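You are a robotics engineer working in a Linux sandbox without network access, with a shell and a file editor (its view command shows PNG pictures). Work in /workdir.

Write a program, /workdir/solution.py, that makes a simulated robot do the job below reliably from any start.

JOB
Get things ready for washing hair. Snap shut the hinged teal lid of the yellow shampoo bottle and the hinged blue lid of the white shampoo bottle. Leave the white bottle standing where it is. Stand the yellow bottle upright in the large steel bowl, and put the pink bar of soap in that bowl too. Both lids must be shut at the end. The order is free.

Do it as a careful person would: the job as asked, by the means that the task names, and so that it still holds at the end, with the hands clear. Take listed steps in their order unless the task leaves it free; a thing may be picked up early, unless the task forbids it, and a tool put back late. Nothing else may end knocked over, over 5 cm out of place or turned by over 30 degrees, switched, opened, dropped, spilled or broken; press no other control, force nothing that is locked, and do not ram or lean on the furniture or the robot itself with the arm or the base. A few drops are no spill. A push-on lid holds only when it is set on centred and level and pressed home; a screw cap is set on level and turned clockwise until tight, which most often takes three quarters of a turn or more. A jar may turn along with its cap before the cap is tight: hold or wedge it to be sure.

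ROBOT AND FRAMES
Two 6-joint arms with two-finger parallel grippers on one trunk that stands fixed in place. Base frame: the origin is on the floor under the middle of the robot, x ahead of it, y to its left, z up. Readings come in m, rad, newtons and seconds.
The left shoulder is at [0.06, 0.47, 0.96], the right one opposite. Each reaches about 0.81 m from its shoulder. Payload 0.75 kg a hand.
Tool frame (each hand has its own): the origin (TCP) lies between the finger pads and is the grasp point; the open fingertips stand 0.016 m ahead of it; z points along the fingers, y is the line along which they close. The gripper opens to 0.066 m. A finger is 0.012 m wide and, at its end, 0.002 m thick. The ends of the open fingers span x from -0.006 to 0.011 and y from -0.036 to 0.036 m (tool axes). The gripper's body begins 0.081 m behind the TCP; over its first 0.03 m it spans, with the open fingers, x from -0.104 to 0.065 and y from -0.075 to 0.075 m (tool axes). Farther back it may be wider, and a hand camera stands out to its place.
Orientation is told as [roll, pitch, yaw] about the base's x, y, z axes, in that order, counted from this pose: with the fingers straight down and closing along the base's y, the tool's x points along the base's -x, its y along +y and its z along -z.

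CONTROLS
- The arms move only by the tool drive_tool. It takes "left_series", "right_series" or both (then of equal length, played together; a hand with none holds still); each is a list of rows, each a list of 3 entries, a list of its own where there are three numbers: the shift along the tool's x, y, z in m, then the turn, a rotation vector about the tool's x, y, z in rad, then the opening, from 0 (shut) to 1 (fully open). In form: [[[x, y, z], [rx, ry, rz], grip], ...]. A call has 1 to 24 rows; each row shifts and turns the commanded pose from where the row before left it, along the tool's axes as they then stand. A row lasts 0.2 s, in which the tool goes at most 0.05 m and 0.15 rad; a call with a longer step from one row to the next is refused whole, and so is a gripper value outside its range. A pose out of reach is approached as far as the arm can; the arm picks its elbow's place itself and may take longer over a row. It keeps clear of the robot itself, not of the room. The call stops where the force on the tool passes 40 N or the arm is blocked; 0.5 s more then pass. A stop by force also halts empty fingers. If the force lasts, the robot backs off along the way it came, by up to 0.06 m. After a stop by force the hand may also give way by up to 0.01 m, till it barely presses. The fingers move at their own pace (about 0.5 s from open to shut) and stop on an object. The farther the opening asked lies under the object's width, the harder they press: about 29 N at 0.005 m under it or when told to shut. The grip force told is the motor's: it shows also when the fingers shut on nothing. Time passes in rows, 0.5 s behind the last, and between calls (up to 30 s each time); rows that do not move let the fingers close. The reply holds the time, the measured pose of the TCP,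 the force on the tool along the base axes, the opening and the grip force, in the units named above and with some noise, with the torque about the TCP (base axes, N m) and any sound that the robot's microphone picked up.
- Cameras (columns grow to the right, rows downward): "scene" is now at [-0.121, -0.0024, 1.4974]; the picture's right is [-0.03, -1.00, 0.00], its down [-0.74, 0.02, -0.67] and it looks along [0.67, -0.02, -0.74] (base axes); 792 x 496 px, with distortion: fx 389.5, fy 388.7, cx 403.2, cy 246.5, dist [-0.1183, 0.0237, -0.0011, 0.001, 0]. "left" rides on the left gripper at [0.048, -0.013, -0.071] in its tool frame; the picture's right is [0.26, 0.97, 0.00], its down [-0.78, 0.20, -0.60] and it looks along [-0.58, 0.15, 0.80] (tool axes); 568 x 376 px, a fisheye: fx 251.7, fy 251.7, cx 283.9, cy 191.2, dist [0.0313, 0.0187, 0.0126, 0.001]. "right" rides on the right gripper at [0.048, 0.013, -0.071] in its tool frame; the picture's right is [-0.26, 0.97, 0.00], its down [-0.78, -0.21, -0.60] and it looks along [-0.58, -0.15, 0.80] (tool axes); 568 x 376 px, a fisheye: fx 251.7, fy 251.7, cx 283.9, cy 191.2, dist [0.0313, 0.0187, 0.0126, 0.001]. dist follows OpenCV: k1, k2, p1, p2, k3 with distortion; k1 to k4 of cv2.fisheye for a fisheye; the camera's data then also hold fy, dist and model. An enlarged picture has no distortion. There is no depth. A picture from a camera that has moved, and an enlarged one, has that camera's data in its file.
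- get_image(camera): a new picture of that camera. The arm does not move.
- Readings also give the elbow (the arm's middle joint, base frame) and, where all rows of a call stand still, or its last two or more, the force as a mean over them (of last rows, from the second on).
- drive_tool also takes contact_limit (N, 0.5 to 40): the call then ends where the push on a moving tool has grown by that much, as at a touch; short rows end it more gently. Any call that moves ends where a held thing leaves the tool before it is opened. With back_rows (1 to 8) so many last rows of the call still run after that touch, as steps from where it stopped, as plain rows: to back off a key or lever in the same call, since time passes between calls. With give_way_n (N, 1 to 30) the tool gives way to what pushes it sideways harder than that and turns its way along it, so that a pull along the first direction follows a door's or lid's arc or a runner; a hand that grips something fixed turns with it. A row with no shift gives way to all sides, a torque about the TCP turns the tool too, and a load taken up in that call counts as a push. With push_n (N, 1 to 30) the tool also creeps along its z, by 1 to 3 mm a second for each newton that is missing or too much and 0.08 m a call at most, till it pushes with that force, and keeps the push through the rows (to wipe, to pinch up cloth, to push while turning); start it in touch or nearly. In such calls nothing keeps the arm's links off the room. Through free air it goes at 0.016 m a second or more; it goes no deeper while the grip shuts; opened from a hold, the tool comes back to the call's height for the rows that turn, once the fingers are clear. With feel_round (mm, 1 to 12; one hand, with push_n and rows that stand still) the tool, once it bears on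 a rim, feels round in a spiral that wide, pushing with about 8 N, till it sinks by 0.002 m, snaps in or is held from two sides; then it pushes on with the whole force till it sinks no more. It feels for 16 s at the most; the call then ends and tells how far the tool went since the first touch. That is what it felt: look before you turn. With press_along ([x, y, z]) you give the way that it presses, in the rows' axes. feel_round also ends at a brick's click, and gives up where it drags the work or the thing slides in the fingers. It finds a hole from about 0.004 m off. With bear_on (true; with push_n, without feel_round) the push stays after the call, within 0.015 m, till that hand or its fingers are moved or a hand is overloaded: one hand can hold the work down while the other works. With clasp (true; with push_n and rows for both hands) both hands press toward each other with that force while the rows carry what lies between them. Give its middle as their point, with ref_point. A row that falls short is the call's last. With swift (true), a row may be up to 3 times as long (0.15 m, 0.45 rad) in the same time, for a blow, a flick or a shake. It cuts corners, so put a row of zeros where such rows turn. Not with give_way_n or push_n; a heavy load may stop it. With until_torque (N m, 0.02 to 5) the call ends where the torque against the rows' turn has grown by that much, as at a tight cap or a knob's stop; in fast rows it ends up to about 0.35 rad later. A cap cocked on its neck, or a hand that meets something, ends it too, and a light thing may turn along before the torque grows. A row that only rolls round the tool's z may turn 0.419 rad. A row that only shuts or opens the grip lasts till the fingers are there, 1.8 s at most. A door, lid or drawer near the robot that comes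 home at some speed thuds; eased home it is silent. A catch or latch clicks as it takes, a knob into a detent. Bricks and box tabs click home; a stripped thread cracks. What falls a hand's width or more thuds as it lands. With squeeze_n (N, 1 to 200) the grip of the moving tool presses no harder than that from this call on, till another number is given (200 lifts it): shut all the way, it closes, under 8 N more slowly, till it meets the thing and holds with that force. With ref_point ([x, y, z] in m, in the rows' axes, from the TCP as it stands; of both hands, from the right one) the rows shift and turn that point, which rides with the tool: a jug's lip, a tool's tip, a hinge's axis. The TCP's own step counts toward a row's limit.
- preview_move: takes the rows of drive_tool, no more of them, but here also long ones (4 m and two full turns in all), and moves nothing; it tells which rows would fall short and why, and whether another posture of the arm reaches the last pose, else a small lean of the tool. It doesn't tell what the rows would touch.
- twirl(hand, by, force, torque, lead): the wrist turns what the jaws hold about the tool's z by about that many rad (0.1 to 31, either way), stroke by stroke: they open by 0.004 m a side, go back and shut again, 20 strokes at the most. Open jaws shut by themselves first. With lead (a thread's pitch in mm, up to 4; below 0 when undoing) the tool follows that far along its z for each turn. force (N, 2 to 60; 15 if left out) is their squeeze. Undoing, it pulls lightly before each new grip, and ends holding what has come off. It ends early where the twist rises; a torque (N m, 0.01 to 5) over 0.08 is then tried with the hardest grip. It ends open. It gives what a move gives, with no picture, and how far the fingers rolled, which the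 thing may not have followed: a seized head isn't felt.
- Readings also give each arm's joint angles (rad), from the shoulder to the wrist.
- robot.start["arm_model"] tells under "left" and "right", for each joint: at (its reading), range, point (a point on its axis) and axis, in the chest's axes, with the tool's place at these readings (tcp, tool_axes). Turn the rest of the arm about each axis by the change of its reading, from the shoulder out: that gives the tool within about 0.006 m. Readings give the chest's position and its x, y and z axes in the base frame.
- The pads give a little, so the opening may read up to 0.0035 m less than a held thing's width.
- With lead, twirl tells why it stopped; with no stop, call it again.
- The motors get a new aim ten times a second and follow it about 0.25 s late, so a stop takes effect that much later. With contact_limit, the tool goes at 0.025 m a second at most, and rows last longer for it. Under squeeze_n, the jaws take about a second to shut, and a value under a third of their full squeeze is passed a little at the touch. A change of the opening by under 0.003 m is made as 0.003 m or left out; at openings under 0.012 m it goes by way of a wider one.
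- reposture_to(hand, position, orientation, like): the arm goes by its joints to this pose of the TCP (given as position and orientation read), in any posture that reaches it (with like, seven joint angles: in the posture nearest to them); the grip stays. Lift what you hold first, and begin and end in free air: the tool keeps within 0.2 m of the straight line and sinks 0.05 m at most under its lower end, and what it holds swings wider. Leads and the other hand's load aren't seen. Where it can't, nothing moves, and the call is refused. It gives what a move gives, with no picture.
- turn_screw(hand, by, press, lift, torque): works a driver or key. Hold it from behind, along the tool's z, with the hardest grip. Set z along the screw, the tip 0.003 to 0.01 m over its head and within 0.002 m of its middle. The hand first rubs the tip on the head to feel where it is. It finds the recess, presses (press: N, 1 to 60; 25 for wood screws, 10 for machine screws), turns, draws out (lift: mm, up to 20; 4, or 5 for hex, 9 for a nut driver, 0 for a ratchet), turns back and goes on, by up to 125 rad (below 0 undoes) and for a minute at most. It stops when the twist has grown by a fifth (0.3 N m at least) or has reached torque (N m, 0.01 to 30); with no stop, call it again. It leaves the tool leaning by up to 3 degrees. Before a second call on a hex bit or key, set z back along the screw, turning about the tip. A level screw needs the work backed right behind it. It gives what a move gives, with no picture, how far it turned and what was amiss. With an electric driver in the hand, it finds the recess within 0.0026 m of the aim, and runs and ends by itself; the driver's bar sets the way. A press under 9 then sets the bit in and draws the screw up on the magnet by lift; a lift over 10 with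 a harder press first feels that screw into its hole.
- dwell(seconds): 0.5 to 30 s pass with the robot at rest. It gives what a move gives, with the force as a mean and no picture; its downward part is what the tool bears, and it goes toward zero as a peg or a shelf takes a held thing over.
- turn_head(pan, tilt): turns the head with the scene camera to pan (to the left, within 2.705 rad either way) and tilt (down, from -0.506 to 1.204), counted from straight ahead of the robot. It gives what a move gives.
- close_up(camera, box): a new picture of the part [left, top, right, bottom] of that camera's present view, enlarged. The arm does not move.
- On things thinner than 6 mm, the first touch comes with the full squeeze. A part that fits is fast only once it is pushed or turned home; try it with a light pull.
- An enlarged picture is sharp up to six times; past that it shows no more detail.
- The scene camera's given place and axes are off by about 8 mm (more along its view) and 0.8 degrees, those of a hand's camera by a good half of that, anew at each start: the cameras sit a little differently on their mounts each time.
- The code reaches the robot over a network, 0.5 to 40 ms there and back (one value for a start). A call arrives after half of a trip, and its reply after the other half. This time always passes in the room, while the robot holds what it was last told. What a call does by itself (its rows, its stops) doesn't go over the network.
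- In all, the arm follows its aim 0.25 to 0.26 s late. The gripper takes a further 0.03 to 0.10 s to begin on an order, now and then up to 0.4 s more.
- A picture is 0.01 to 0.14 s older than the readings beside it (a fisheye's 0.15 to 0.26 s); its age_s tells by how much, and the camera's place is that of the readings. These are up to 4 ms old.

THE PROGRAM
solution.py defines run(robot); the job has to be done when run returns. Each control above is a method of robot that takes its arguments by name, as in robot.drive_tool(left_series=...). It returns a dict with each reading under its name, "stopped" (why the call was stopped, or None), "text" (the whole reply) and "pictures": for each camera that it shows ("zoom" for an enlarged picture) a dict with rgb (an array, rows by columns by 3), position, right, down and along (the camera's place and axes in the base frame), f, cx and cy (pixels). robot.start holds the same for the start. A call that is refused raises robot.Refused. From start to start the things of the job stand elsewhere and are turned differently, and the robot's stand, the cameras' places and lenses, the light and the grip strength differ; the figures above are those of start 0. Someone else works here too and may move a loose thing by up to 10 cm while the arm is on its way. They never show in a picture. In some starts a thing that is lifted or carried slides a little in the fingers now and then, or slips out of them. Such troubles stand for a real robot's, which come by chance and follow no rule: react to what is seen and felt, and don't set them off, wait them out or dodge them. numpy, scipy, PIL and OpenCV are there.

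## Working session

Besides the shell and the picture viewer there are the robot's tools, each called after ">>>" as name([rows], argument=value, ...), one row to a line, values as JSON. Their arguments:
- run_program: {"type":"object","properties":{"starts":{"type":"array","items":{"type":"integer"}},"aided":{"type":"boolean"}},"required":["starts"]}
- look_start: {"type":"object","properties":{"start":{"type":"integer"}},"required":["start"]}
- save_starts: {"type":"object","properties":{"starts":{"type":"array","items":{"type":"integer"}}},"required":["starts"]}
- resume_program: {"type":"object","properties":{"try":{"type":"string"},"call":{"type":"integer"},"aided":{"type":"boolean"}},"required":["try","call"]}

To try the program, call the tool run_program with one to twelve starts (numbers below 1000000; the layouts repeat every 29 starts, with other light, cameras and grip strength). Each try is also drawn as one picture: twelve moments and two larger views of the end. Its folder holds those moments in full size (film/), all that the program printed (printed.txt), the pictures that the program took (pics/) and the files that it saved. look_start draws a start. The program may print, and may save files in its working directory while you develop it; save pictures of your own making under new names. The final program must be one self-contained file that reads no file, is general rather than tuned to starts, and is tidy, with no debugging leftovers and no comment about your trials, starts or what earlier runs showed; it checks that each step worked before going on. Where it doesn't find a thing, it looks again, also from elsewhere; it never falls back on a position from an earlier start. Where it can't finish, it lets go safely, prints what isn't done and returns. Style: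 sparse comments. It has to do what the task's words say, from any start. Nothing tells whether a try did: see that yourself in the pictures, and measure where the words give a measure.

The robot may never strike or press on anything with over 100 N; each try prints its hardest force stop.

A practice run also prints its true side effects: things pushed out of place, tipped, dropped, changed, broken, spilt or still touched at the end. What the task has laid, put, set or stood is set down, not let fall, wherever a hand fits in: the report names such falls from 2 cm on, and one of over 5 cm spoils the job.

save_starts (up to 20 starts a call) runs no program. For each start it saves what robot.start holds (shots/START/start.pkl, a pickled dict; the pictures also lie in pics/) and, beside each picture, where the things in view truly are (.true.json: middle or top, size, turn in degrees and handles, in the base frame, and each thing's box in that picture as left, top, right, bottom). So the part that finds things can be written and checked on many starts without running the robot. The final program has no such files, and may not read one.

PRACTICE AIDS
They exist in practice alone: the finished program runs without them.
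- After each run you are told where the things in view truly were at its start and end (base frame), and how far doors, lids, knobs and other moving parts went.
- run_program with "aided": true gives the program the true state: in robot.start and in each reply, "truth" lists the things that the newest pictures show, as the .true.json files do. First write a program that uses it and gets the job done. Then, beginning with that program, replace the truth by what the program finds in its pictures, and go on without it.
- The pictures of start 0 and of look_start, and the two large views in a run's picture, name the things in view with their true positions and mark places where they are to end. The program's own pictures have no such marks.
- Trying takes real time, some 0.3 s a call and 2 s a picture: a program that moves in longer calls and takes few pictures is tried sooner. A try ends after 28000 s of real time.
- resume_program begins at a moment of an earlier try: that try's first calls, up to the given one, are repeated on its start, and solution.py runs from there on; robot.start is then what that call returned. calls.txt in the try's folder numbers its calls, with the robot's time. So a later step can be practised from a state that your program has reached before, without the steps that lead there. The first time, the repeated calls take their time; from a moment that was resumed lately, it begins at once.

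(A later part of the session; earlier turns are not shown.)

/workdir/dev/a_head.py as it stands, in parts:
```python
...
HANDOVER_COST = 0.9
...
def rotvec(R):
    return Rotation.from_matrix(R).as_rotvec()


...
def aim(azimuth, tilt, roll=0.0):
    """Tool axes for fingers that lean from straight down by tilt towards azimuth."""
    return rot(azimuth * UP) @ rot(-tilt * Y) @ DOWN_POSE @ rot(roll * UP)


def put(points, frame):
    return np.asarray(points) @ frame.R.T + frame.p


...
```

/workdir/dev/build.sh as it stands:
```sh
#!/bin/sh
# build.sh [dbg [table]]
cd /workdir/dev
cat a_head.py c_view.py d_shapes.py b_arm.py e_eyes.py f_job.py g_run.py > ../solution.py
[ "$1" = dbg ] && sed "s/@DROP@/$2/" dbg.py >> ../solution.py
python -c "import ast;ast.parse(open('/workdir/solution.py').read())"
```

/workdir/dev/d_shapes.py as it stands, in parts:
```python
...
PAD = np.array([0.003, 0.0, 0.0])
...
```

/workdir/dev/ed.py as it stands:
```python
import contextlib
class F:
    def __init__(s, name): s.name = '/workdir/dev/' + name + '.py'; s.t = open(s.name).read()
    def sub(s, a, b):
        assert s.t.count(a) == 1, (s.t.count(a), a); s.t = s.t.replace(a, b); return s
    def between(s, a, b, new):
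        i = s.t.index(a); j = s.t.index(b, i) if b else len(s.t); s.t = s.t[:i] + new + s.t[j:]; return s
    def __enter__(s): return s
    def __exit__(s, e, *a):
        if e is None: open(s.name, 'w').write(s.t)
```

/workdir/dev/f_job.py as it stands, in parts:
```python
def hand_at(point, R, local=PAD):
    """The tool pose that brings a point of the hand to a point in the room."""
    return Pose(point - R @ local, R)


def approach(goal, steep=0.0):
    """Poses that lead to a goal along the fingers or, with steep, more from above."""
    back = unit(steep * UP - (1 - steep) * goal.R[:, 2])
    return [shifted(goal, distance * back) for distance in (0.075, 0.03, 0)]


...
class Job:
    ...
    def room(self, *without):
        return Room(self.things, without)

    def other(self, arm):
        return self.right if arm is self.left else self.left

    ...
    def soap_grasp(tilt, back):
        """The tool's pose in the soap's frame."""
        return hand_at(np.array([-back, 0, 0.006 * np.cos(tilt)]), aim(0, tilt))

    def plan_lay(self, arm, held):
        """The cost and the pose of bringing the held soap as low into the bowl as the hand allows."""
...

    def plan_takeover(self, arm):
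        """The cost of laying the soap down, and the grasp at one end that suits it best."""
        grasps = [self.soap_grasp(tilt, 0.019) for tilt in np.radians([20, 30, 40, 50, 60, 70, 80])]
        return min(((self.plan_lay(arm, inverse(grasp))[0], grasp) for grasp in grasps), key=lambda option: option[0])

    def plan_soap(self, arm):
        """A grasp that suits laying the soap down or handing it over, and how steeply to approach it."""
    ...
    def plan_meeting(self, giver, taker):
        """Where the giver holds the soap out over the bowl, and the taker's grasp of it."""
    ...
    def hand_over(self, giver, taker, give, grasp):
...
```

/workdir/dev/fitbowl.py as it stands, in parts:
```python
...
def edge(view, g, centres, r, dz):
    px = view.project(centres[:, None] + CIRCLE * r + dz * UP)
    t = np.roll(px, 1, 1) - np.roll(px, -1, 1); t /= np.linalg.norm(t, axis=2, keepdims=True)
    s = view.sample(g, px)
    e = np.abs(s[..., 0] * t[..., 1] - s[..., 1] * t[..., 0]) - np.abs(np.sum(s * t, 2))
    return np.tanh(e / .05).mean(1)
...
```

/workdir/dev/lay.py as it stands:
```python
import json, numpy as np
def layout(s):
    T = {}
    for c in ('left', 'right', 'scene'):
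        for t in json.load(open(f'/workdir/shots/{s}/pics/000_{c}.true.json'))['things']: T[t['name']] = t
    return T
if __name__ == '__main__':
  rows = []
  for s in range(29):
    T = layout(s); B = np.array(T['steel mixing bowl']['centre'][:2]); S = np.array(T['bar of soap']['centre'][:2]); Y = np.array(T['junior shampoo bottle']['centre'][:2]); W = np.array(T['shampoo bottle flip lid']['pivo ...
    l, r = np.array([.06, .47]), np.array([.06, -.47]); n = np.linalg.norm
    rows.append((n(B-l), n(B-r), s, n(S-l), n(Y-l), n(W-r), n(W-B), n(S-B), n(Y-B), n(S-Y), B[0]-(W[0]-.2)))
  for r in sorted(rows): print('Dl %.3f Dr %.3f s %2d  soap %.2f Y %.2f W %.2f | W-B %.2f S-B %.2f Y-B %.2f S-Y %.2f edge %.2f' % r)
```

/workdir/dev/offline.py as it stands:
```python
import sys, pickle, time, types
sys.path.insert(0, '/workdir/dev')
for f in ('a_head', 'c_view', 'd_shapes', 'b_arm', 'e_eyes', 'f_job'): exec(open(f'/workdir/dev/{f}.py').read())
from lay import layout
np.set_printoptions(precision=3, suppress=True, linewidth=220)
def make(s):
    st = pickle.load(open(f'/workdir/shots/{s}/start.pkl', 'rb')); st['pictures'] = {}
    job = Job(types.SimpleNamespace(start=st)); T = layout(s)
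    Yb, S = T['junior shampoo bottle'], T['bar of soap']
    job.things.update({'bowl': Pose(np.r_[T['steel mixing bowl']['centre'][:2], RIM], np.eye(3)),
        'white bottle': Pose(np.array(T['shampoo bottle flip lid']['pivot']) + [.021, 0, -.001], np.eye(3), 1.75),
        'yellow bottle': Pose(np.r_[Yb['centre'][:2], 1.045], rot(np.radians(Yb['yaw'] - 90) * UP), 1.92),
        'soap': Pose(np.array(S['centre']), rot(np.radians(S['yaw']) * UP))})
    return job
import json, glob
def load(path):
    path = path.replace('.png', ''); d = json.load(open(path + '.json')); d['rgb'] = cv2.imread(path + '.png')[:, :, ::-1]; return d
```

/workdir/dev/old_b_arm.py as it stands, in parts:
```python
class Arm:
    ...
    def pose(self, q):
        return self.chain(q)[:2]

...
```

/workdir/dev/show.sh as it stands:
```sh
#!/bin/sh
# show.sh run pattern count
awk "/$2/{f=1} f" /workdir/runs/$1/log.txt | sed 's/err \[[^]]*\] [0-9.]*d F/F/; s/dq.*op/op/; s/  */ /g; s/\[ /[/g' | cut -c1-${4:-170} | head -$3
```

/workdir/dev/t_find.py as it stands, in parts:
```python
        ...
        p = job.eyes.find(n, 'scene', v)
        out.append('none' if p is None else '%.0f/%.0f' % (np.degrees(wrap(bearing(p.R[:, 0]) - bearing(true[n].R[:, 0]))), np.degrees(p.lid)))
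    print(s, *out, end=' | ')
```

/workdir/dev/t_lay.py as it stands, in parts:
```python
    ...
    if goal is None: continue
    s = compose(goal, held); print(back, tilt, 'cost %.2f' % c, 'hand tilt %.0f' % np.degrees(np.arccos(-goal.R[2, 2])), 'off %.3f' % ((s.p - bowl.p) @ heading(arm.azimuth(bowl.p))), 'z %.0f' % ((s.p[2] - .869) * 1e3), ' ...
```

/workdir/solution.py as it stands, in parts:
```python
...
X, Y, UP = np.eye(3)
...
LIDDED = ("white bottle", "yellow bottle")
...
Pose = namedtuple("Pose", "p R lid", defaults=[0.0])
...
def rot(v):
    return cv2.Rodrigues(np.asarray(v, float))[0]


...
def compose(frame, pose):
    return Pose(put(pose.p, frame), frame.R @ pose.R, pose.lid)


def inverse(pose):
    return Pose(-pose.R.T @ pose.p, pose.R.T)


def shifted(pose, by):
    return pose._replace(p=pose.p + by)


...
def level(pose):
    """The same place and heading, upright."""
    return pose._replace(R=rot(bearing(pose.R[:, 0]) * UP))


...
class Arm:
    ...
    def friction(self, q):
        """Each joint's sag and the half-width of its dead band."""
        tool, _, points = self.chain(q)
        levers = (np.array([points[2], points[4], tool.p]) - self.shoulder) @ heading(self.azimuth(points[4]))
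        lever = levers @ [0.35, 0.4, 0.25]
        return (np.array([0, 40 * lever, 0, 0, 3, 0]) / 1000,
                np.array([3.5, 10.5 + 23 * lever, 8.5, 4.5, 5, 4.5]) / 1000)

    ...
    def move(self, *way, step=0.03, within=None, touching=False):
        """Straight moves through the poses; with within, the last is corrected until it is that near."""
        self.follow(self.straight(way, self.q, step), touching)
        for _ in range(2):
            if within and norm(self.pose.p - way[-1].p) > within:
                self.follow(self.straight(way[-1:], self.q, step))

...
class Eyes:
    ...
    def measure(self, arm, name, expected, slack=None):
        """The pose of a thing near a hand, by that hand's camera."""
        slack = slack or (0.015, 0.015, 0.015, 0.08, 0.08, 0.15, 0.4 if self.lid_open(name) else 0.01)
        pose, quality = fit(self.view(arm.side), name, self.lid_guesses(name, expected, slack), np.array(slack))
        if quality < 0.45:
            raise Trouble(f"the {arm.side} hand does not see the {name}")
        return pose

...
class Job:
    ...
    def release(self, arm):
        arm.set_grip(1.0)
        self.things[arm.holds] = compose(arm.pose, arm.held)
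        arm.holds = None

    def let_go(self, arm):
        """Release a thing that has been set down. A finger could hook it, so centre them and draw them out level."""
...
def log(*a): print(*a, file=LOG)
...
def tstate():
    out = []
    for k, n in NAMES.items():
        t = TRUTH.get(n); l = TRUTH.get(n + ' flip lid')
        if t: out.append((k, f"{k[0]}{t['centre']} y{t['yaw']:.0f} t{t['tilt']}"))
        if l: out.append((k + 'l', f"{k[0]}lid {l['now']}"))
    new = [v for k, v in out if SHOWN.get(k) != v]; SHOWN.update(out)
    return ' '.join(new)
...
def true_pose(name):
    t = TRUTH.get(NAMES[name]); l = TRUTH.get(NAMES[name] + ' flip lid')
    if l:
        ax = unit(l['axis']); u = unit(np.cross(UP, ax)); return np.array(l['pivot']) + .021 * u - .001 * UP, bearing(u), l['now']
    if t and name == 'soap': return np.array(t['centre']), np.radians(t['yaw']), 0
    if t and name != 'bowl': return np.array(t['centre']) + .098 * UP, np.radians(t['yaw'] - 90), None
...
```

```bash
cd /workdir/dev; ./show.sh 034_start164 "> let_go" 14 220; echo; ./show.sh 029_start126 "> let_go" 14 220; cat an_open.py; python an_open.py '../runs/03[2-4]*' 2>&1 | tail -40
```

```text
> let_go
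> release
 #116 grip 1.0 0.0659 0.1 y[0.552, 0.075, 0.952] y134 t2 ylid 0.0
 fit39 yellow bottle q=0.98 p [0.553 0.084 1.049] yaw 47 up [1.6 2.8] lid 3 moved [10.2 12.7 2.7] | err [4.3 11.9 0.8] 2.8d lid 0.0 0.0s
 #118 l t=153.7 to [0.555 0.079 1.043] F [11. -8. -3.] q [1.34 0.16 0.47 -0.13] op 0.0659 y[0.553, 0.076, 0.952] y134 t1
 #119 l t=156.2 to [0.507 0.118 1.096] F [16. -12. -1.] q [1.51 0.18 0.53 -0.15] op 0.0658 y[0.534, 0.115, 0.988] y137 t9 ylid 0.1 b[0.536, 0.059, 0.912] y-177 t0
> take_stock
 #120 l t=160.2 to [0.25 0.52 1.2 ] F [9. 1. 10.] q [1.51 0.03 2.06 -0.28] op 0.0659 s[0.516, 0.027, 0.871] y148 t16 y[0.549, 0.125, 0.942] y177 t38 ylid -0.0 b[0.534, 0.055, 0.912] y-178 t0
 fit40 white bottle q=1.00 p [0.573 -0.188 1.05 ] yaw -4 up [1.1 0.8] lid 3 moved [-2.2 0.6 -0.2] | err [-8.3 2.4 5. ] -3.7d lid -0.0 0.1s
 fit41 yellow bottle q=0.33 p [0.504 0.17 1.045] yaw 117 up [0.1 0.5] lid 0 moved [9. -0.7 -0.5] | err [-41.4 -19.9 14.5] 30.3d lid -0.0 0.3s
 fit42 yellow bottle q=0.46 p [0.746 0.237 0.875] yaw -111 up [44.1 36.5] lid 106 moved [8.2 1.6 3.4] | err [200.4 47.2 -155.6] -17.2d lid -0.0 0.1s
 fit43 yellow bottle q=0.97 p [0.543 0.185 1.016] yaw -95 up [-0.7 36.5] lid 5 moved [-7.9 -0.5 5.9] | err [-2.7 -4.8 -15.1] -1.8d lid -0.0 0.2s
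 fit44 soap q=0.97 p [0.505 0.02 0.871] yaw 156 up [-8.5 4.8] lid 0 moved [-8.1 -34.4 -1.3] | err [-10.8 -6.6 0.2] 8.3d lid 0 0.0s
 survey: missing [] score 0.61 shift [-0.003 0.006 0.006] bowl err [-4. -0.] 

> let_go
> release
 #115 grip 1.0 0.066 0.2 y[0.502, -0.044, 0.952] y123 t2
 fit41 yellow bottle q=0.95 p [0.504 -0.04 1.044] yaw 40 up [7.3 -2.6] lid 2 moved [11.7 5.9 -4. ] | err [4. 5.6 -4.6] 7.1d lid -0.0 0.1s
 #117 l t=149.0 to [0.502 -0.038 1.046] F [-16. 15. -5.] q [1.19 0.11 0.37 -0.12] op 0.066 y[0.506, -0.041, 0.952] y122 t1 ylid 0.1
 fit42 yellow bottle q=0.94 p [0.512 -0.034 1.044] yaw 40 up [10.7 -1.8] lid 2 moved [8.4 5.7 -0.4] | err [5.2 4.7 -5. ] 8.3d lid 0.1 0.1s
 #119 l t=150.2 to [0.51 -0.032 1.045] F [-16. 14. -5.] q [1.19 0.15 0.38 -0.17] op 0.066 y[0.509, -0.037, 0.952] y122 t4
 fit43 yellow bottle q=0.91 p [0.519 -0.028 1.045] yaw 39 up [11.5 1.1] lid 2 moved [7.3 6.3 0.9] | err [4.4 5. -6. ] 6.7d lid 0.1 0.0s
 #121 l t=151.4 to [0.517 -0.025 1.045] F [-18. 14. -7.] q [1.18 0.2 0.38 -0.23] op 0.066 y[0.513, -0.034, 0.953] y122 t7
 #122 l t=154.1 to [0.479 0.021 1.09 ] F [14. -14. 0.] q [1.42 0.21 0.39 -0.25] op 0.066 y[0.504, -0.042, 0.951] y121 t0 ylid -0.0
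> take_stock
 #123 l t=158.7 to [0.25 0.52 1.2 ] F [11. 2. 9.] q [1.51 0.02 2.05 -0.27] op 0.066 
 fit44 white bottle q=1.00 p [0.527 -0.289 1.048] yaw -2 up [3. 0.4] lid 5 moved [-0.2 0.1 0.6] | err [-3.5 1.4 2.9] -1.7d lid -0.0 0.1s
 fit45 yellow bottle q=0.85 p [0.506 -0.042 1.043] yaw 22 up [10.8 0.5] lid 10 moved [-13.6 -13.6 -2.4] | err [0.7 -0.4 -6.4] -9.0d lid -0.0 0.2s
import sys, glob, re, numpy as np
rows = []
for f in sorted(sum([glob.glob('/workdir/runs/' + p + '/log.txt') for p in sys.argv[1:]], [])):
    L = open(f).read().split('\n')
    for i, l in enumerate(L):
        if not l.startswith('< plan_bottle'): continue
        R = np.array(re.findall(r'-?\d+\.\d*', l.split('R=')[1])[:9], float).reshape(3, 3)
        ops = []; after = []; state = 0; tl = []
        for l in L[i + 1:]:
            if l.startswith('> take_stock'): break
            if l.startswith('> grasp'): state = 1
            if l.startswith('> release'): state = 2
            m = re.search(r'grip 0.0 ([\d.]+) ([\d.]+)', l)
            if m: F = m.group(2)
            m = m or re.search(r' op ([\d.]+)', l)
            if m and state == 1: ops.append(float(m.group(1)) * 1e3)
            m = re.search(r'y\[[^]]*\] y-?\d+ t(\d+)', l)
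            if m: (after if state == 2 else tl).append(int(m.group(1)))
        if state == 2 and len(ops) > 5:
            phi = np.degrees(np.arctan2(R[0, 2] / np.hypot(*R[:2, 2]), abs(R[0, 1])))
            rows.append((round(abs(phi)), f.split('/')[-2].replace('_start', '_'), f'phi {phi:.0f} side {np.sign(R[0, 1]):.0f} tilt {np.degrees(np.arccos(-R[2, 2])):.0f} F {F} op {ops[0]:.1f} {ops[4]:.1f} {ops[-1]:.1f} t', tl[-1:], after))
for r in sorted(rows): print(*r[1:])
032_157 phi 0 side -1 tilt 63 F 32.8 op 39.7 39.7 39.7 t [3] [0]
032_152 phi -1 side -1 tilt 56 F 32.9 op 43.0 40.2 40.2 t [1] [0]
034_164 phi 1 side 1 tilt 56 F 30.9 op 41.6 41.5 38.9 t [6] [2, 1, 9]
034_174 phi 1 side -1 tilt 63 F 33.2 op 39.5 39.5 38.9 t [2] [0]
032_151 phi 2 side -1 tilt 63 F 32.8 op 40.6 40.5 40.5 t [2] [0]
033_162 phi -2 side 1 tilt 56 F 32.8 op 41.0 41.0 41.0 t [3] [0]
032_155 phi 3 side 1 tilt 63 F 21.5 op 43.7 42.9 42.5 t [2] [0]
032_156 phi -3 side 1 tilt 63 F 33.1 op 40.3 38.7 38.2 t [8] [0]
034_169 phi 3 side -1 tilt 63 F 25.9 op 40.6 39.7 39.7 t [2] [0, 0]
034_165 phi -4 side -1 tilt 63 F 32.7 op 40.7 40.5 40.3 t [5] [0]
034_168 phi -6 side -1 tilt 56 F 33.0 op 40.0 40.0 40.0 t [4] [1, 0, 0]
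032_154 phi -7 side 1 tilt 63 F 24.9 op 42.0 41.8 41.8 t [2] [0, 0]
032_159 phi 8 side -1 tilt 63 F 26.0 op 41.0 40.8 40.8 t [2] [0]
032_160 phi 8 side 1 tilt 63 F 31.4 op 40.6 40.6 40.4 t [1] [0]
033_161 phi 10 side 1 tilt 63 F 32.5 op 40.0 39.7 39.7 t [1] [0]
033_157 phi -11 side -1 tilt 63 F 33.2 op 42.4 42.4 41.3 t [2] [0]
034_171 phi 11 side 1 tilt 56 F 32.7 op 42.3 40.0 40.0 t [3] [0]
033_164 phi 13 side 1 tilt 56 F 30.5 op 41.9 38.7 38.6 t [5] [0, 1, 0]
032_153 phi 18 side -1 tilt 56 F 32.6 op 42.1 40.1 39.4 t [2] [0]
034_173 phi 48 side 1 tilt 70 F 32.9 op 39.3 39.3 39.3 t [1] [0, 0]
032_149 phi 56 side -1 tilt 63 F 32.8 op 38.4 36.2 36.2 t [4] [0]
034_170 phi -69 side -1 tilt 63 F 25.7 op 38.6 38.6 38.6 t [1] [0]
033_158 phi 72 side 1 tilt 63 F 32.5 op 38.9 38.9 38.9 t [2] [1, 0, 0]
034_166 phi 75 side -1 tilt 63 F 33.5 op 39.6 39.6 39.6 t [4] [2, 0]
032_150 phi -77 side -1 tilt 63 F 26.3 op 37.0 37.0 37.0 t [2] [2, 0, 0]
034_167 phi 80 side 1 tilt 70 F 26.7 op 35.5 35.5 35.5 t [3] [0]
032_158 phi -85 side -1 tilt 63 F 32.2 op 38.4 38.4 38.4 t [1] [1, 0]
033_163 phi 86 side -1 tilt 63 F 32.9 op 39.1 39.1 39.1 t [3] [0, 0]
034_158 phi 87 side 1 tilt 63 F 31.8 op 39.1 39.1 38.9 t [2] [0, 0]
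034_172 phi 88 side 1 tilt 63 F 25.1 op 37.8 37.6 37.6 t [0] [0]
```

```bash
cd /workdir/dev; cat > /tmp/e.py <<'EOF'
from ed import F
with F('f_job') as f:
    f.between('    def let_go(self, arm):', '        back = -arm.pose.R[:, 2]', '''    def let_go(self, arm):
        """Release a thing that has been set down. A finger could hook it, so centre them and draw them out level."""
        name = arm.holds
        self.release(arm)
        with suppress(Trouble):
            thing = self.things[name] = level(self.eyes.measure(arm, name, self.things[name]))
            across = arm.pose.R[:, 1]
            aside = (thing.p - arm.pose.p) @ across
            if name in LIDDED and aside * (across @ thing.R[:, 0]) > 0.005:
                # The lid's tab bears on a finger, and comes free over its upper edge.
                arm.move(shifted(arm.pose, -0.02 * UP), step=0.005)
            if abs(aside) > 0.004:
                arm.move(shifted(arm.pose, np.clip(aside, -0.008, 0.008) * across), step=0.005)
''')
EOF
PYTHONPATH=. python /tmp/e.py
cat > x_hook.py <<'EOF'
def _run(robot):
    st = pickle.load(open('/workdir/shots/19/start.pkl', 'rb'))
    for k in ('arm_model', 'chest position'): robot.start.setdefault(k, st[k])
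    robot.start.setdefault('pictures', {})
    job = Job(robot); arm = job.left; arm.grip = 0.0
    robot.get_image(camera='scene')
    p, yaw, _ = true_pose('yellow bottle')
    arm.holds = 'yellow bottle'; arm.held = compose(inverse(arm.pose), Pose(arm.pose.p + 0.006 * UP, rot(yaw * UP)))
    job.eyes.snapped.add('yellow bottle')
    sag, band = arm.friction(arm.q); arm.lead = np.array([0, 1, 0, 0, 0, 0.]); arm.command = arm.q - sag + arm.lead * band
    job.let_go(arm)
    robot.dwell(seconds=1); robot.get_image(camera='scene'); log(tstate())
EOF
./build.sh dbg; cat x_hook.py >> ../solution.py
grep -n "nudge\|> let_go\|> release" ../runs/034_start164/log.txt | sed -n '1,200p' | grep -B6 -m1 "let_go" | cut -c1-160
```

```text
68:  #54 nudge [ 545.5  294.6 1072.3] [13. -5. 18.] ylid 0.2
98:> release
134:  #112 nudge [ 550.4   72.3 1047.5] [ 18. -15.  -1.] y[0.547, 0.071, 0.957] y135 t6
135:  #113 nudge [ 549.7   72.6 1043.7] [ 19. -16.   1.] y[0.546, 0.071, 0.953] y135 t6
136:  #114 nudge [ 549.8   73.  1042.7] [ 19. -15.   1.] y[0.547, 0.071, 0.952] y135 t6
137:  #115 nudge [ 549.4   73.2 1042.7] [ 14. -11.   0.] y[0.546, 0.071, 0.952] y135 t6
138:> let_go
```

>>> resume_program(try="034_start164", call=115, aided=true)

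```text
start 164: the program ran to its end; ended at 160 s after 8 calls; force stops 0; side effects: none; picture: runs/037_start164/film.png
truly, at the start (base frame, m): shampoo bottle flip lid middle [0.552, -0.19, 1.066], turned to 100.0 degrees (shut 0.0, open 150.0); junior shampoo bottle flip lid middle [0.501, 0.271, 1.064], turned to 110.0 degrees (shut 0.0, open 150.0); junior shampoo bottle middle [0.529, 0.285, 0.947], turned 116.0 degrees; steel mixing bowl middle [0.536, 0.058, 0.912], turned -177.0 degrees; bar of soap middle [0.433, 0.309, 0.865], turned 114.0 degrees
truly, at the end (base frame, m): shampoo bottle flip lid middle [0.58, -0.19, 1.05], turned to -0.0 degrees (shut 0.0, open 150.0); junior shampoo bottle flip lid middle [0.555, 0.078, 1.054], turned to 0.0 degrees (shut 0.0, open 150.0); junior shampoo bottle middle [0.555, 0.078, 0.951], turned 135.0 degrees; steel mixing bowl middle [0.536, 0.058, 0.912], turned -177.0 degrees; bar of soap middle [0.513, 0.043, 0.869], turned 126.0 degrees; funnel middle [0.764, -0.004, 0.963], turned -100.0 degrees; cobalt dropper bottle middle [0.765, 0.001, 0.907], turned -90.0 degrees; shampoo bottle middle [0.58, -0.19, 0.947], turned 90.0 degrees; small mixing bowl middle [0.803, 0.098, 0.886], turned -90.0 degrees; bottle cap middle [0.868, 0.157, 0.946], turned -80.0 degrees; lavender oil bottle middle [0.868, 0.157, 0.91], turned -80.0 degrees; tablespoon measure middle [0.857, -0.003, 0.871], turned 27.0 degrees; marble board middle [0.856, 0.102, 0.859], turned -90.0 degrees; dropper middle [0.854, -0.062, 0.876], turned -81.0 degrees; bottle cap middle [0.92, 0.173, 0.946], turned 22.0 degrees
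truly, parts that move: shampoo bottle flip lid turns from 0 (shut) to 150 (open) degrees: 100 at the start, -0 to 100 on the way, -0 at the end; junior shampoo bottle flip lid turns from 0 (shut) to 150 (open) degrees: 110 at the start, -0 to 110 on the way, 0 at the end
```

>>> resume_program(try="029_start126", call=114, aided=true)

```text
start 126: the program ran to its end; ended at 155 s after 8 calls; force stops 0; side effects: none; picture: runs/038_start126/film.png
truly, at the start (base frame, m): shampoo bottle flip lid middle [0.502, -0.29, 1.066], turned to 100.0 degrees (shut 0.0, open 150.0); junior shampoo bottle flip lid middle [0.519, 0.214, 1.064], turned to 110.0 degrees (shut 0.0, open 150.0); junior shampoo bottle middle [0.549, 0.223, 0.947], turned 106.0 degrees; steel mixing bowl middle [0.474, -0.059, 0.912], turned 79.0 degrees; bar of soap middle [0.435, 0.21, 0.865], turned 139.0 degrees; shampoo bottle middle [0.53, -0.29, 0.947], turned 90.0 degrees
truly, at the end (base frame, m): shampoo bottle flip lid middle [0.53, -0.29, 1.05], turned to -0.0 degrees (shut 0.0, open 150.0); junior shampoo bottle flip lid middle [0.505, -0.042, 1.054], turned to -0.0 degrees (shut 0.0, open 150.0); junior shampoo bottle middle [0.504, -0.043, 0.951], turned 123.0 degrees; steel mixing bowl middle [0.474, -0.059, 0.912], turned 79.0 degrees; bar of soap middle [0.466, -0.078, 0.869], turned 128.0 degrees; funnel middle [0.714, -0.104, 0.963], turned -100.0 degrees; cobalt dropper bottle middle [0.715, -0.099, 0.907], turned -90.0 degrees; shampoo bottle middle [0.53, -0.29, 0.947], turned 90.0 degrees; small mixing bowl middle [0.753, -0.002, 0.886], turned -90.0 degrees; bottle cap middle [0.818, 0.057, 0.946], turned -80.0 degrees; right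 bulb wall of the blue bottle middle [0.754, -0.167, 0.884], slid to -0.0 (shut 0.0, open 0.004); lavender oil bottle middle [0.818, 0.057, 0.91], turned -80.0 degrees; tablespoon measure middle [0.807, -0.103, 0.871], turned 27.0 degrees; marble board middle [0.806, 0.002, 0.859], turned -90.0 degrees; dropper middle [0.804, -0.162, 0.876], turned -81.0 degrees; bottle cap middle [0.87, 0.073, 0.946], turned 22.0 degrees
truly, parts that move: shampoo bottle flip lid turns from 0 (shut) to 150 (open) degrees: 100 at the start, -0 to 100 on the way, -0 at the end; junior shampoo bottle flip lid turns from 0 (shut) to 150 (open) degrees: 110 at the start, -0 to 110 on the way, -0 at the end; right bulb wall of the blue bottle slides from 0 (shut) to 4 (open) mm: -0 at the start, -0 to -0 on the way, -0 at the end
```

```bash
cd /workdir/dev; ./show.sh 037_start164 "> let_go" 14 220; echo; ./show.sh 038_start126 "> let_go" 14 220; echo; grep -n "plan_\|TROUBLE\|fit.*soap" ../runs/034_start173/log.txt | cut -c1-330 | head -30
```

```text
> let_go
> release
 #2 grip 1.0 0.0659 0.2 s[0.513, 0.043, 0.869] y126 t0 y[0.552, 0.075, 0.952] y134 t2 ylid 0.0 w[0.58, -0.19, 0.947] y90 t0 wlid -0.0 b[0.536, 0.058, 0.912] y-177 t0
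 fit1 yellow bottle q=0.88 p [0.559 0.075 1.046] yaw 48 up [2.2 2.8] lid 1 moved [10.1 2.2 -3.4] | err [10.5 3.7 -2.3] 3.9d lid 0.0 0.0s
 #4 l t=154.4 to [0.549 0.073 1.023] F [11. -9. 4.] q [1.39 0.18 0.39 -0.14] op 0.0659 ylid -0.0
 #5 l t=155.7 to [0.554 0.081 1.032] F [9. -9. 1.] q [1.39 0.2 0.4 -0.17] op 0.0659 y[0.555, 0.078, 0.951] y134 t0 ylid 0.0
 #6 l t=158.5 to [0.51 0.121 1.08 ] F [15. -11. 2.] q [1.56 0.21 0.46 -0.18] op 0.0659 y[0.555, 0.078, 0.951] y135 t0


> let_go
> release
 #2 grip 1.0 0.066 0.0 s[0.466, -0.078, 0.869] y128 t1 y[0.502, -0.044, 0.952] y123 t2 ylid -0.0 w[0.53, -0.29, 0.947] y90 t0 wlid -0.0 b[0.474, -0.059, 0.912] y79 t0
 fit1 yellow bottle q=0.98 p [0.504 -0.043 1.043] yaw 41 up [7.3 -2.5] lid 1 moved [9.2 1.1 -9.3] | err [4.8 2.8 -6.4] 7.7d lid -0.0 0.0s
 #4 l t=149.6 to [0.495 -0.044 1.026] F [2. -2. 8.] q [1.24 0.08 0.3 -0.06] op 0.066 y[0.503, -0.043, 0.951] y123 t1
 #5 l t=151.0 to [0.501 -0.039 1.029] F [1. -3. 6.] q [1.24 0.15 0.3 -0.14] op 0.066 y[0.504, -0.043, 0.951] y123 t0
 #6 l t=153.9 to [0.462 0.006 1.073] F [13. -14. -0.] q [1.47 0.14 0.31 -0.13] op 0.066 


7:  fit4 soap q=1.00 p [0.545 0.177 0.871] yaw 40 up [ 0.3 -0.9] lid 0 moved [1.4 0.2 3.9] | err [-20.    3.2   5.9] 1.1d lid 0 0.1s
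11:> plan_sweep white bottle
12:< plan_sweep 0.4s ((0.008256093344214954), (0.9599310885968813))
24:> plan_press white bottle
25:< plan_press 0.1s [[-0.86 -0.314 0.401] [-0.285 0.949 0.133] [-0.423 0. -0.906]]
47:  fit15 soap q=1.00 p [0.542 0.176 0.874] yaw 40 up [ 1.2 -1.2] lid 0 moved [-2.9 -0.8  2.8] | err [-22.9   2.5   8.6] 0.7d lid 0 0.0s
51:> plan_sweep yellow bottle
52:< plan_sweep 0.3s ((-0.3188543781399406), (0.9599310885968813))
64:> plan_press yellow bottle
65:< plan_press 0.1s [[-0.795 0.32 0.516] [ 0.268 0.947 -0.174] [-0.545 0. -0.839]]
81:  fit24 soap q=1.00 p [0.558 0.171 0.875] yaw 39 up [ 1.7 -1.5] lid 0 moved [-2.2 -0.6  1.9] | err [-6.8 -3.2 10.5] 0.4d lid 0 0.0s
84:> plan_soap
85:< plan_soap 1.0s (Pose(p=([0.022, 0. , 0.007]), R=([[-0.924, 0. , 0.383], [ 0. , 1. , 0. ], [-0.383, 0. , -0.924]]), lid=0.0), 0)
87:  fit25 soap q=1.00 p [0.563 0.174 0.871] yaw 36 up [ 4.2 -1.8] lid 0 moved [ 6.3  1.3 -4.4] | err [-1.5 -0.2  6.1] -3.2d lid 0 0.0s
88:  fit26 soap q=0.99 p [0.564 0.174 0.871] yaw 36 up [ 4.8 -2.6] lid 0 moved [0.3 0.4 0.2] | err [-1.2  0.1  6.3] -3.2d lid 0 0.0s
91:  fit27 soap q=1.00 p [0.565 0.174 0.87 ] yaw 36 up [ 6.6 -3.8] lid 0 moved [ 1.3 -0.4 -0.8] | err [ 0.1 -0.2  5.4] -3.3d lid 0 0.0s
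98:  fit28 soap q=0.95 p [0.542 0.158 0.934] yaw 33 up [ 5.7 -7.7] lid 0 moved [ 1.  -1.1 -4.2] | err [-0.   1.2  0.9] -5.2d lid 0 0.0s
101:> plan_meeting
102:< plan_meeting 0.3s (inf, None)
104:< lay_soap TROUBLE there is no safe way to lay the soap into the bowl
105:< deliver_soap TROUBLE there is no safe way to lay the soap into the bowl
106:< take_soap TROUBLE there is no safe way to lay the soap into the bowl
111:> plan_meeting
112:< plan_meeting 0.2s (inf, None)
114:< lay_soap TROUBLE there is no safe way to lay the soap into the bowl
115:< deliver_soap TROUBLE there is no safe way to lay the soap into the bowl
120:> plan_meeting
121:< plan_meeting 0.2s (inf, None)
123:< lay_soap TROUBLE there is no safe way to lay the soap into the bowl
124:< deliver_soap TROUBLE there is no safe way to lay the soap into the bowl
```

```bash
cd /workdir/dev; sed -n '92,101p' ../runs/034_start173/log.txt | cut -c1-220; cat > t_meet.py <<'EOF'
from offline import *
job = make(28)
del job.things['soap']
for n in LIDDED: job.things[n] = job.things[n]._replace(lid=0.0)
giver, taker = job.left, job.right
print('takeover', job.plan_takeover(taker)[0], np.degrees(np.arccos(-job.plan_takeover(taker)[1].R[2, 2])))
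grasp = Pose(np.array([0.022, 0, 0.007]), np.array([[-0.924, 0, .383], [0, 1, 0], [-.383, 0, -.924]]))
grasp = compose(Pose(0, rot(np.pi * UP)), job.soap_grasp(np.radians(22.5), 0.019))
print(grasp)
for g in (job.soap_grasp(np.radians(22.5), -0.019), grasp):
  for dp, dr in (([0, 0, 0], [0, 0, 0]), ([.001, -.001, -.004], np.radians([7, 4, -3])), ([-.004, 0, -.004], [0, .15, 0]), ([.004, 0, -.004], [0, -.15, 0])):
    giver.holds, giver.held = 'soap', compose(inverse(g), Pose(np.array(dp), rot(np.array(dr, float))))
    out = []
    tg = job.plan_takeover(taker)[1]
    for flip in (X, Y, UP, 0 * UP):
        taking = compose(giver.held, compose(Pose(0, rot(np.pi * flip)), tg))
        out.append((round(cKDTree(giver.body).query(put(taker.body, taking))[0].min(), 4), round(taking.R[2, 2], 2)))
    print(out, job.plan_meeting(giver, taker)[0])
EOF
python t_meet.py; grep -h "< plan_meeting" ../runs/0[23]*/log.txt | cut -c1-60 | sort | uniq -c | sort -rn | head -50 | awk '{print $5}' | tr '\n' ' '
```

```text
  #75 l t=90.7 to [0.583 0.187 0.877] err [-0.1  2.1 -2.1] 0.4d F [-25.  17.  -2.] q [ 0.85 -0.38  1.31  1.32] dq 0.01 op 0.0658 
  #76 l t=91.8 to [0.583 0.186 0.877] err [ 1.8 -1.3  5.9] 0.8d F [-24.  18.  -1.] q [ 0.82 -0.39  1.32  1.33] dq 0.02 op 0.0658 
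  #77 l t=92.9 to [0.583 0.187 0.877] err [-1.3 -2.8 -3.2] 0.8d F [ 6. -4.  4.] q [ 0.85 -0.37  1.3   1.31] dq 0.01 op 0.0658 
> grasp soap
  #78 grip 0.0 0.0522 31.9 s[0.566, 0.172, 0.865] y-142 t2
  #79 l t=96.4 to [0.558 0.168 0.943] err [-0.9  1.8 -1.7] 0.5d F [ -1.   1. -10.] q [ 0.78 -0.38  1.46  1.3 ] dq 0.01 op 0.0524 s[0.542, 0.157, 0.933] y-142 t1
  fit28 soap q=0.95 p [0.542 0.158 0.934] yaw 33 up [ 5.7 -7.7] lid 0 moved [ 1.  -1.1 -4.2] | err [-0.   1.2  0.9] -5.2d lid 0 0.0s
  #81 l t=99.2 to [0.529 0.191 1.02 ] err [ 0.4 -1.8  3.6] 0.9d F [ 15. -11.  -1.] q [ 0.84 -0.38  1.57  1.26] dq 0.01 op 0.0524 s[0.514, 0.178, 1.015] y-143 t2
> deliver_soap
> plan_meeting
takeover 0.016115532970120958 19.999999999999993
Pose(p=array([ 0.016, -0.   ,  0.007]), R=array([[ 0.924, -0.   , -0.383],
       [-0.   , -1.   ,  0.   ],
       [-0.383,  0.   , -0.924]]), lid=0.0)
[(np.float64(0.011), np.float64(-0.74)), (np.float64(0.0015), np.float64(-1.0)), (np.float64(0.0009), np.float64(0.74)), (np.float64(0.0023), np.float64(1.0))] -0.16027652963503475
[(np.float64(0.0077), np.float64(-0.68)), (np.float64(0.0015), np.float64(-0.99)), (np.float64(0.0013), np.float64(0.68)), (np.float64(0.0013), np.float64(0.99))] -0.11124543706665788
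[(np.float64(0.0149), np.float64(-0.63)), (np.float64(0.0033), np.float64(-0.98)), (np.float64(0.0011), np.float64(0.63)), (np.float64(0.0008), np.float64(0.98))] -0.2601258178136928
[(np.float64(0.0129), np.float64(-0.83)), (np.float64(0.0012), np.float64(-0.99)), (np.float64(0.0009), np.float64(0.83)), (np.float64(0.0002), np.float64(0.99))] -0.2584038301388732
[(np.float64(0.0183), np.float64(-1.0)), (np.float64(0.0004), np.float64(-0.74)), (np.float64(0.0002), np.float64(1.0)), (np.float64(0.0011), np.float64(0.74))] -0.4909534147812986
[(np.float64(0.0156), np.float64(-0.99)), (np.float64(0.0018), np.float64(-0.78)), (np.float64(0.0017), np.float64(0.99)), (np.float64(0.0009), np.float64(0.78))] -0.19162202949966733
[(np.float64(0.021), np.float64(-0.99)), (np.float64(0.0014), np.float64(-0.83)), (np.float64(0.0005), np.float64(0.99)), (np.float64(0.0007), np.float64(0.83))] -0.6498907978569459
[(np.float64(0.0132), np.float64(-0.98)), (np.float64(0.0003), np.float64(-0.63)), (np.float64(0.0004), np.float64(0.98)), (np.float64(0.002), np.float64(0.63))] -0.3353651645576099
(inf, ((-0.11511033561705586), ((-0.8199438934342086), ((-0.8266333179929609), ((-0.5079281219538966), ((-0.6178943275584428), ((-0.5372645935312199), ((-0.5101132900651203), ((-0.10463167759131242), ((0.04250613348124466), ((-0.7719977727675738), ((-0.7607309460713247), ((-0.7102715886932729), ((-0.6591072158779265), ((-0.42504747339703863), ((-0.24994370776925873), ((0.029983837666490376), ((-0.8007146484951279), ((-0.7564999683987572), ((-0.7217612115185752), ((-0.6901548298238865), ((-0.6546758719342014), ((-0.6304153994851605), ((-0.5708842443366273), ((-0.5539777036891751), ((-0.5498726284023101), ((-0.5392927169075241), ((-0.5256168216392768), ((-0.4656178926548447), ((-0.4598364604722346),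 ((-0.31673123256192004), ((-0.13521549248764353), ((-0.09861343840338138), (inf, ((-0.5400807945775344), ((-0.5277383865558128), ((-0.5258324441903784), ((-0.5072834343644532), ((-0.46517914905182545), ((-0.1587087044255342), ((-0.08161546112780799), ((-0.06502624415554914), 
```

```bash
cd /workdir/dev; cat > t_meet2.py <<'EOF'
from offline import *
for s in range(29):
    job = make(s)
    for n in LIDDED: job.things[n] = job.things[n]._replace(lid=0.0)
    giver, taker = job.left, job.right
    g, steep = job.plan_soap(giver)
    held = inverse(g)
    if not job.plan_takeover(taker)[0] + HANDOVER_COST < job.plan_lay(giver, held)[0]: continue
    out = []
    for tilt in (10, 20, 30, 40, 50, 60, 70):
        tg = job.soap_grasp(np.radians(tilt), .019)
        gaps = []
        for flip in (X, Y, UP, 0 * UP):
            taking = compose(held, compose(Pose(0, rot(np.pi * flip)), tg))
            if taking.R[2, 2] <= 0: gaps.append(cKDTree(giver.body).query(put(taker.body, taking))[0].min())
        out.append(f'{tilt}: {job.plan_lay(taker, inverse(tg))[0]:.2f}/{max(gaps) * 1e3:.0f}')
    print(s, g.p, 'tilt %.0f' % np.degrees(np.arccos(-g.R[2, 2])), 'own lay %.2f' % job.plan_lay(giver, held)[0], *out)
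EOF
python t_meet2.py
```

```text
1 [-0.016  0.     0.007] tilt 23 own lay 3.23 10: 0.00/18 20: 0.02/18 30: 0.12/16 40: 0.32/14 50: 0.56/13 60: 0.75/12 70: 0.96/12
4 [-0.022  0.     0.006] tilt 8 own lay 4.52 10: 0.00/20 20: 0.02/18 30: 0.12/16 40: 0.32/15 50: 0.56/14 60: 0.75/13 70: 0.96/13
5 [-0.016  0.     0.006] tilt 0 own lay inf 10: 0.00/19 20: 0.02/17 30: 0.12/15 40: 0.32/14 50: 0.56/14 60: 0.75/14 70: 0.96/13
13 [0.022 0.    0.006] tilt 0 own lay 4.14 10: 0.00/19 20: 0.02/17 30: 0.12/15 40: 0.32/14 50: 0.56/14 60: 0.75/14 70: 0.96/13
18 [0.022 0.    0.006] tilt 0 own lay 4.14 10: 2.86/19 20: 2.68/17 30: 2.53/15 40: 2.38/14 50: 2.07/14 60: 1.84/14 70: 1.66/13
21 [-0.016  0.     0.006] tilt 8 own lay inf 10: 0.54/20 20: 0.20/18 30: 0.12/16 40: 0.32/15 50: 0.56/14 60: 0.75/13 70: 0.96/13
22 [-0.016  0.     0.006] tilt 0 own lay inf 10: 0.00/19 20: 0.02/17 30: 0.12/15 40: 0.32/14 50: 0.56/14 60: 0.75/14 70: 0.96/13
25 [ 0.016 -0.     0.006] tilt 0 own lay 3.04 10: 0.14/19 20: 0.02/17 30: 0.12/15 40: 0.32/14 50: 0.56/14 60: 0.75/14 70: 0.96/13
27 [-0.003  0.     0.007] tilt 23 own lay 1.10 10: 0.00/4 20: 0.02/5 30: 0.12/4 40: 0.32/4 50: 0.56/5 60: 0.75/4 70: 0.96/1
28 [-0.022  0.     0.007] tilt 30 own lay inf 10: 0.10/10 20: 0.02/9 30: 0.12/8 40: 0.32/8 50: 0.56/8 60: 0.75/7 70: 0.96/2
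```

```bash
cd /workdir/dev; cat > /tmp/e.py <<'EOF'
from ed import F
with F('f_job') as f:
    f.sub('''    def plan_takeover(self, arm):''', '''    def plan_takeover(self, arm, back=0.019):''')
    f.sub('''self.soap_grasp(tilt, 0.019) for tilt in np.radians([20''', '''self.soap_grasp(tilt, back) for tilt in np.radians([20''')
    f.between('        room, options, grasp = self.room(), [], self.plan_takeover(taker)[1]', '    def hand_over(', '''        room, options = self.room(), []
        for back, flip in product((0.019, 0.023, 0.027), (X, Y, UP, 0 * UP)):
            choice = compose(Pose(0, rot(np.pi * flip)), self.plan_takeover(taker, back)[1])
            taking = compose(giver.held, choice)
            gap = cKDTree(giver.body).query(put(taker.body, taking))[0].min()
            if gap < 0.005 or taking.R[2, 2] > 0:
                continue
            for x, azimuth, roll in product((0.52, 0.48, 0.44), np.radians(np.arange(50, 111, 10)), (-1, 1)):
                place = np.array([x, 0, 1.14])
                give = hand_at(place, aim(-giver.sign * azimuth, np.pi / 2, roll * np.pi / 2), giver.held.p)
                cost = room.cost(giver, approach(give), 0.02) + room.cost(taker, approach(compose(give, taking)), 0.02)
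                cost += 0.3 * abs(azimuth - 1.4) + 5 * abs(x - self.things["bowl"].p[0])
                options.append((cost + 150 * max(0, 0.012 - gap) + 70 * back, (give, choice)))
        return min(options, key=lambda option: option[0], default=(np.inf, None))

''')
EOF
PYTHONPATH=. python /tmp/e.py
cat > t_meet.py <<'EOF'
from offline import *
rng = np.random.default_rng(0)
for s in (28, 27, 1, 18, 21):
    job = make(s)
    for n in LIDDED: job.things[n] = job.things[n]._replace(lid=0.0)
    giver, taker = job.left, job.right
    g, _ = job.plan_soap(giver); del job.things['soap']
    out = []; t0 = time.time()
    for k in range(10):
        e = Pose(rng.normal(0, .003, 3) * (k > 0), rot(rng.normal(0, .09, 3) * (k > 0)))
        giver.holds, giver.held = 'soap', compose(inverse(g), e)
        c, m = job.plan_meeting(giver, taker)
        out.append('inf' if c == np.inf else '%.0f/%.0f' % (abs(put(PAD, m[1])[0]) * 1e3, 1e3 * cKDTree(giver.body).query(put(taker.body, compose(giver.held, m[1])))[0].min()))
    print(s, *out, '%.1fs' % ((time.time() - t0) / 10))
EOF
python t_meet.py
```

```text
28 23/11 23/12 27/9 27/10 23/12 23/9 inf 23/13 19/11 27/8 2.4s
27 27/8 27/8 inf 27/5 27/5 27/7 23/5 27/6 27/13 inf 2.2s
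1 19/18 19/13 19/15 19/11 19/15 19/13 19/18 19/12 19/21 19/18 2.8s
18 19/13 19/11 23/12 19/13 27/14 19/13 27/13 19/13 23/12 19/15 3.3s
21 19/16 19/16 19/18 19/13 19/13 19/23 19/16 19/13 19/13 19/11 3.3s
```

```bash
cd /workdir/dev; cat > /tmp/e.py <<'EOF'
from ed import F
with F('f_job') as f:
    f.sub('150 * max(0, 0.012 - gap) + 70 * back,', '150 * max(0, 0.012 - gap) + 70 * (back - 0.019),')
    f.sub('''        other = self.other(arm)
        if self.plan_takeover(other)[0] + HANDOVER_COST < self.plan_lay(arm, arm.held)[0]:
            cost, meeting = self.plan_meeting(arm, other)
            if cost < np.inf:
''', '''        other, alone = self.other(arm), self.plan_lay(arm, arm.held)[0]
        if self.plan_takeover(other)[0] + HANDOVER_COST < alone:
            cost, meeting = self.plan_meeting(arm, other)
            if cost < alone:
''')
EOF
PYTHONPATH=. python /tmp/e.py
cat > t_meet.py <<'EOF'
from offline import *
rng = np.random.default_rng(0)
for s in (28, 27, 1, 18, 4, 25):
    job = make(s)
    for n in LIDDED: job.things[n] = job.things[n]._replace(lid=0.0)
    giver, taker = job.left, job.right
    g, _ = job.plan_soap(giver); del job.things['soap']
    out = []; t0 = time.time()
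    for k in range(14):
        e = Pose(rng.normal(0, .003, 3) * (k > 0), rot(rng.normal(0, .09, 3) * (k > 0)))
        giver.holds, giver.held = 'soap', compose(inverse(g), e)
        c, m = job.plan_meeting(giver, taker)
        if c == np.inf: print('  inf at', e.p, np.degrees(rotvec(e.R)))
        out.append('inf' if c == np.inf else '%.0f/%.0f/%.1f|%.1f' % (abs(put(PAD, m[1])[0]) * 1e3, 1e3 * cKDTree(giver.body).query(put(taker.body, compose(giver.held, m[1])))[0].min(), c, job.plan_lay(giver, giver.held)[0]))
    print(s, *out, '%.1fs' % ((time.time() - t0) / 14))
EOF
python t_meet.py
```

```text
  inf at [-0.002 -0.     0.002] [ 7.701 -6.493  7.807]
28 23/11/0.7|inf 23/12/0.5|inf 27/9/1.2|inf 27/10/1.2|inf 23/12/0.5|inf 23/9/1.1|inf inf 23/13/0.6|inf 19/11/0.4|inf 27/8/1.6|inf 19/5/1.2|inf 23/11/0.6|inf 19/6/1.1|inf 23/8/1.0|inf 2.7s
  inf at [ 0.002 -0.002  0.004] [3.744 4.351 6.007]
  inf at [0.002 0.003 0.   ] [-7.357 -0.696 -3.968]
  inf at [ 0.001 -0.001 -0.006] [-0.562 -4.145  5.57 ]
  inf at [-0.001  0.    -0.003] [-2.633 -0.059 -7.66 ]
  inf at [-0.002 -0.001  0.005] [-0.257  0.447 -7.668]
27 27/8/1.2|1.1 27/7/1.4|1.0 23/5/1.4|1.0 27/6/1.5|1.3 27/13/0.6|1.1 inf inf 27/11/0.8|1.1 27/5/1.6|1.1 27/13/0.6|1.3 inf inf 27/6/1.5|1.0 inf 2.5s
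1 19/18/0.2|3.2 19/18/0.2|2.9 19/17/0.2|3.3 19/13/0.2|3.2 19/19/0.2|3.2 19/14/0.2|3.0 19/16/0.2|3.3 19/17/0.2|3.1 19/11/0.3|3.0 19/15/0.3|3.1 19/11/0.4|3.1 23/13/0.5|2.7 19/20/0.2|inf 19/17/0.2|3.1 2.9s
18 19/13/0.4|4.1 19/16/0.4|3.9 19/12/0.5|4.0 27/13/1.0|4.5 19/11/0.6|4.0 19/13/0.4|3.7 19/12/0.5|3.9 19/14/0.4|3.9 23/10/1.0|4.4 19/11/0.5|4.1 23/12/0.7|4.5 19/15/0.4|4.0 23/13/0.7|4.4 19/10/0.7|4.3 2.6s
4 19/18/0.1|4.5 19/22/0.1|4.2 19/22/0.1|4.0 19/20/0.1|4.2 19/10/0.3|inf 19/19/0.1|4.4 19/20/0.2|4.2 19/18/0.1|4.4 19/15/0.1|inf 19/21/0.2|4.3 19/20/0.1|4.3 23/13/0.4|inf 23/13/0.4|inf 19/17/0.1|inf 2.7s
25 19/17/0.1|3.0 19/16/0.1|3.3 19/13/0.1|2.9 19/11/0.2|3.1 19/14/0.1|2.8 19/14/0.1|3.1 19/15/0.2|3.2 19/20/0.1|3.4 19/15/0.1|2.7 19/18/0.2|3.1 19/13/0.1|2.9 19/19/0.1|3.4 19/12/0.1|3.2 19/19/0.1|3.5 2.8s
```

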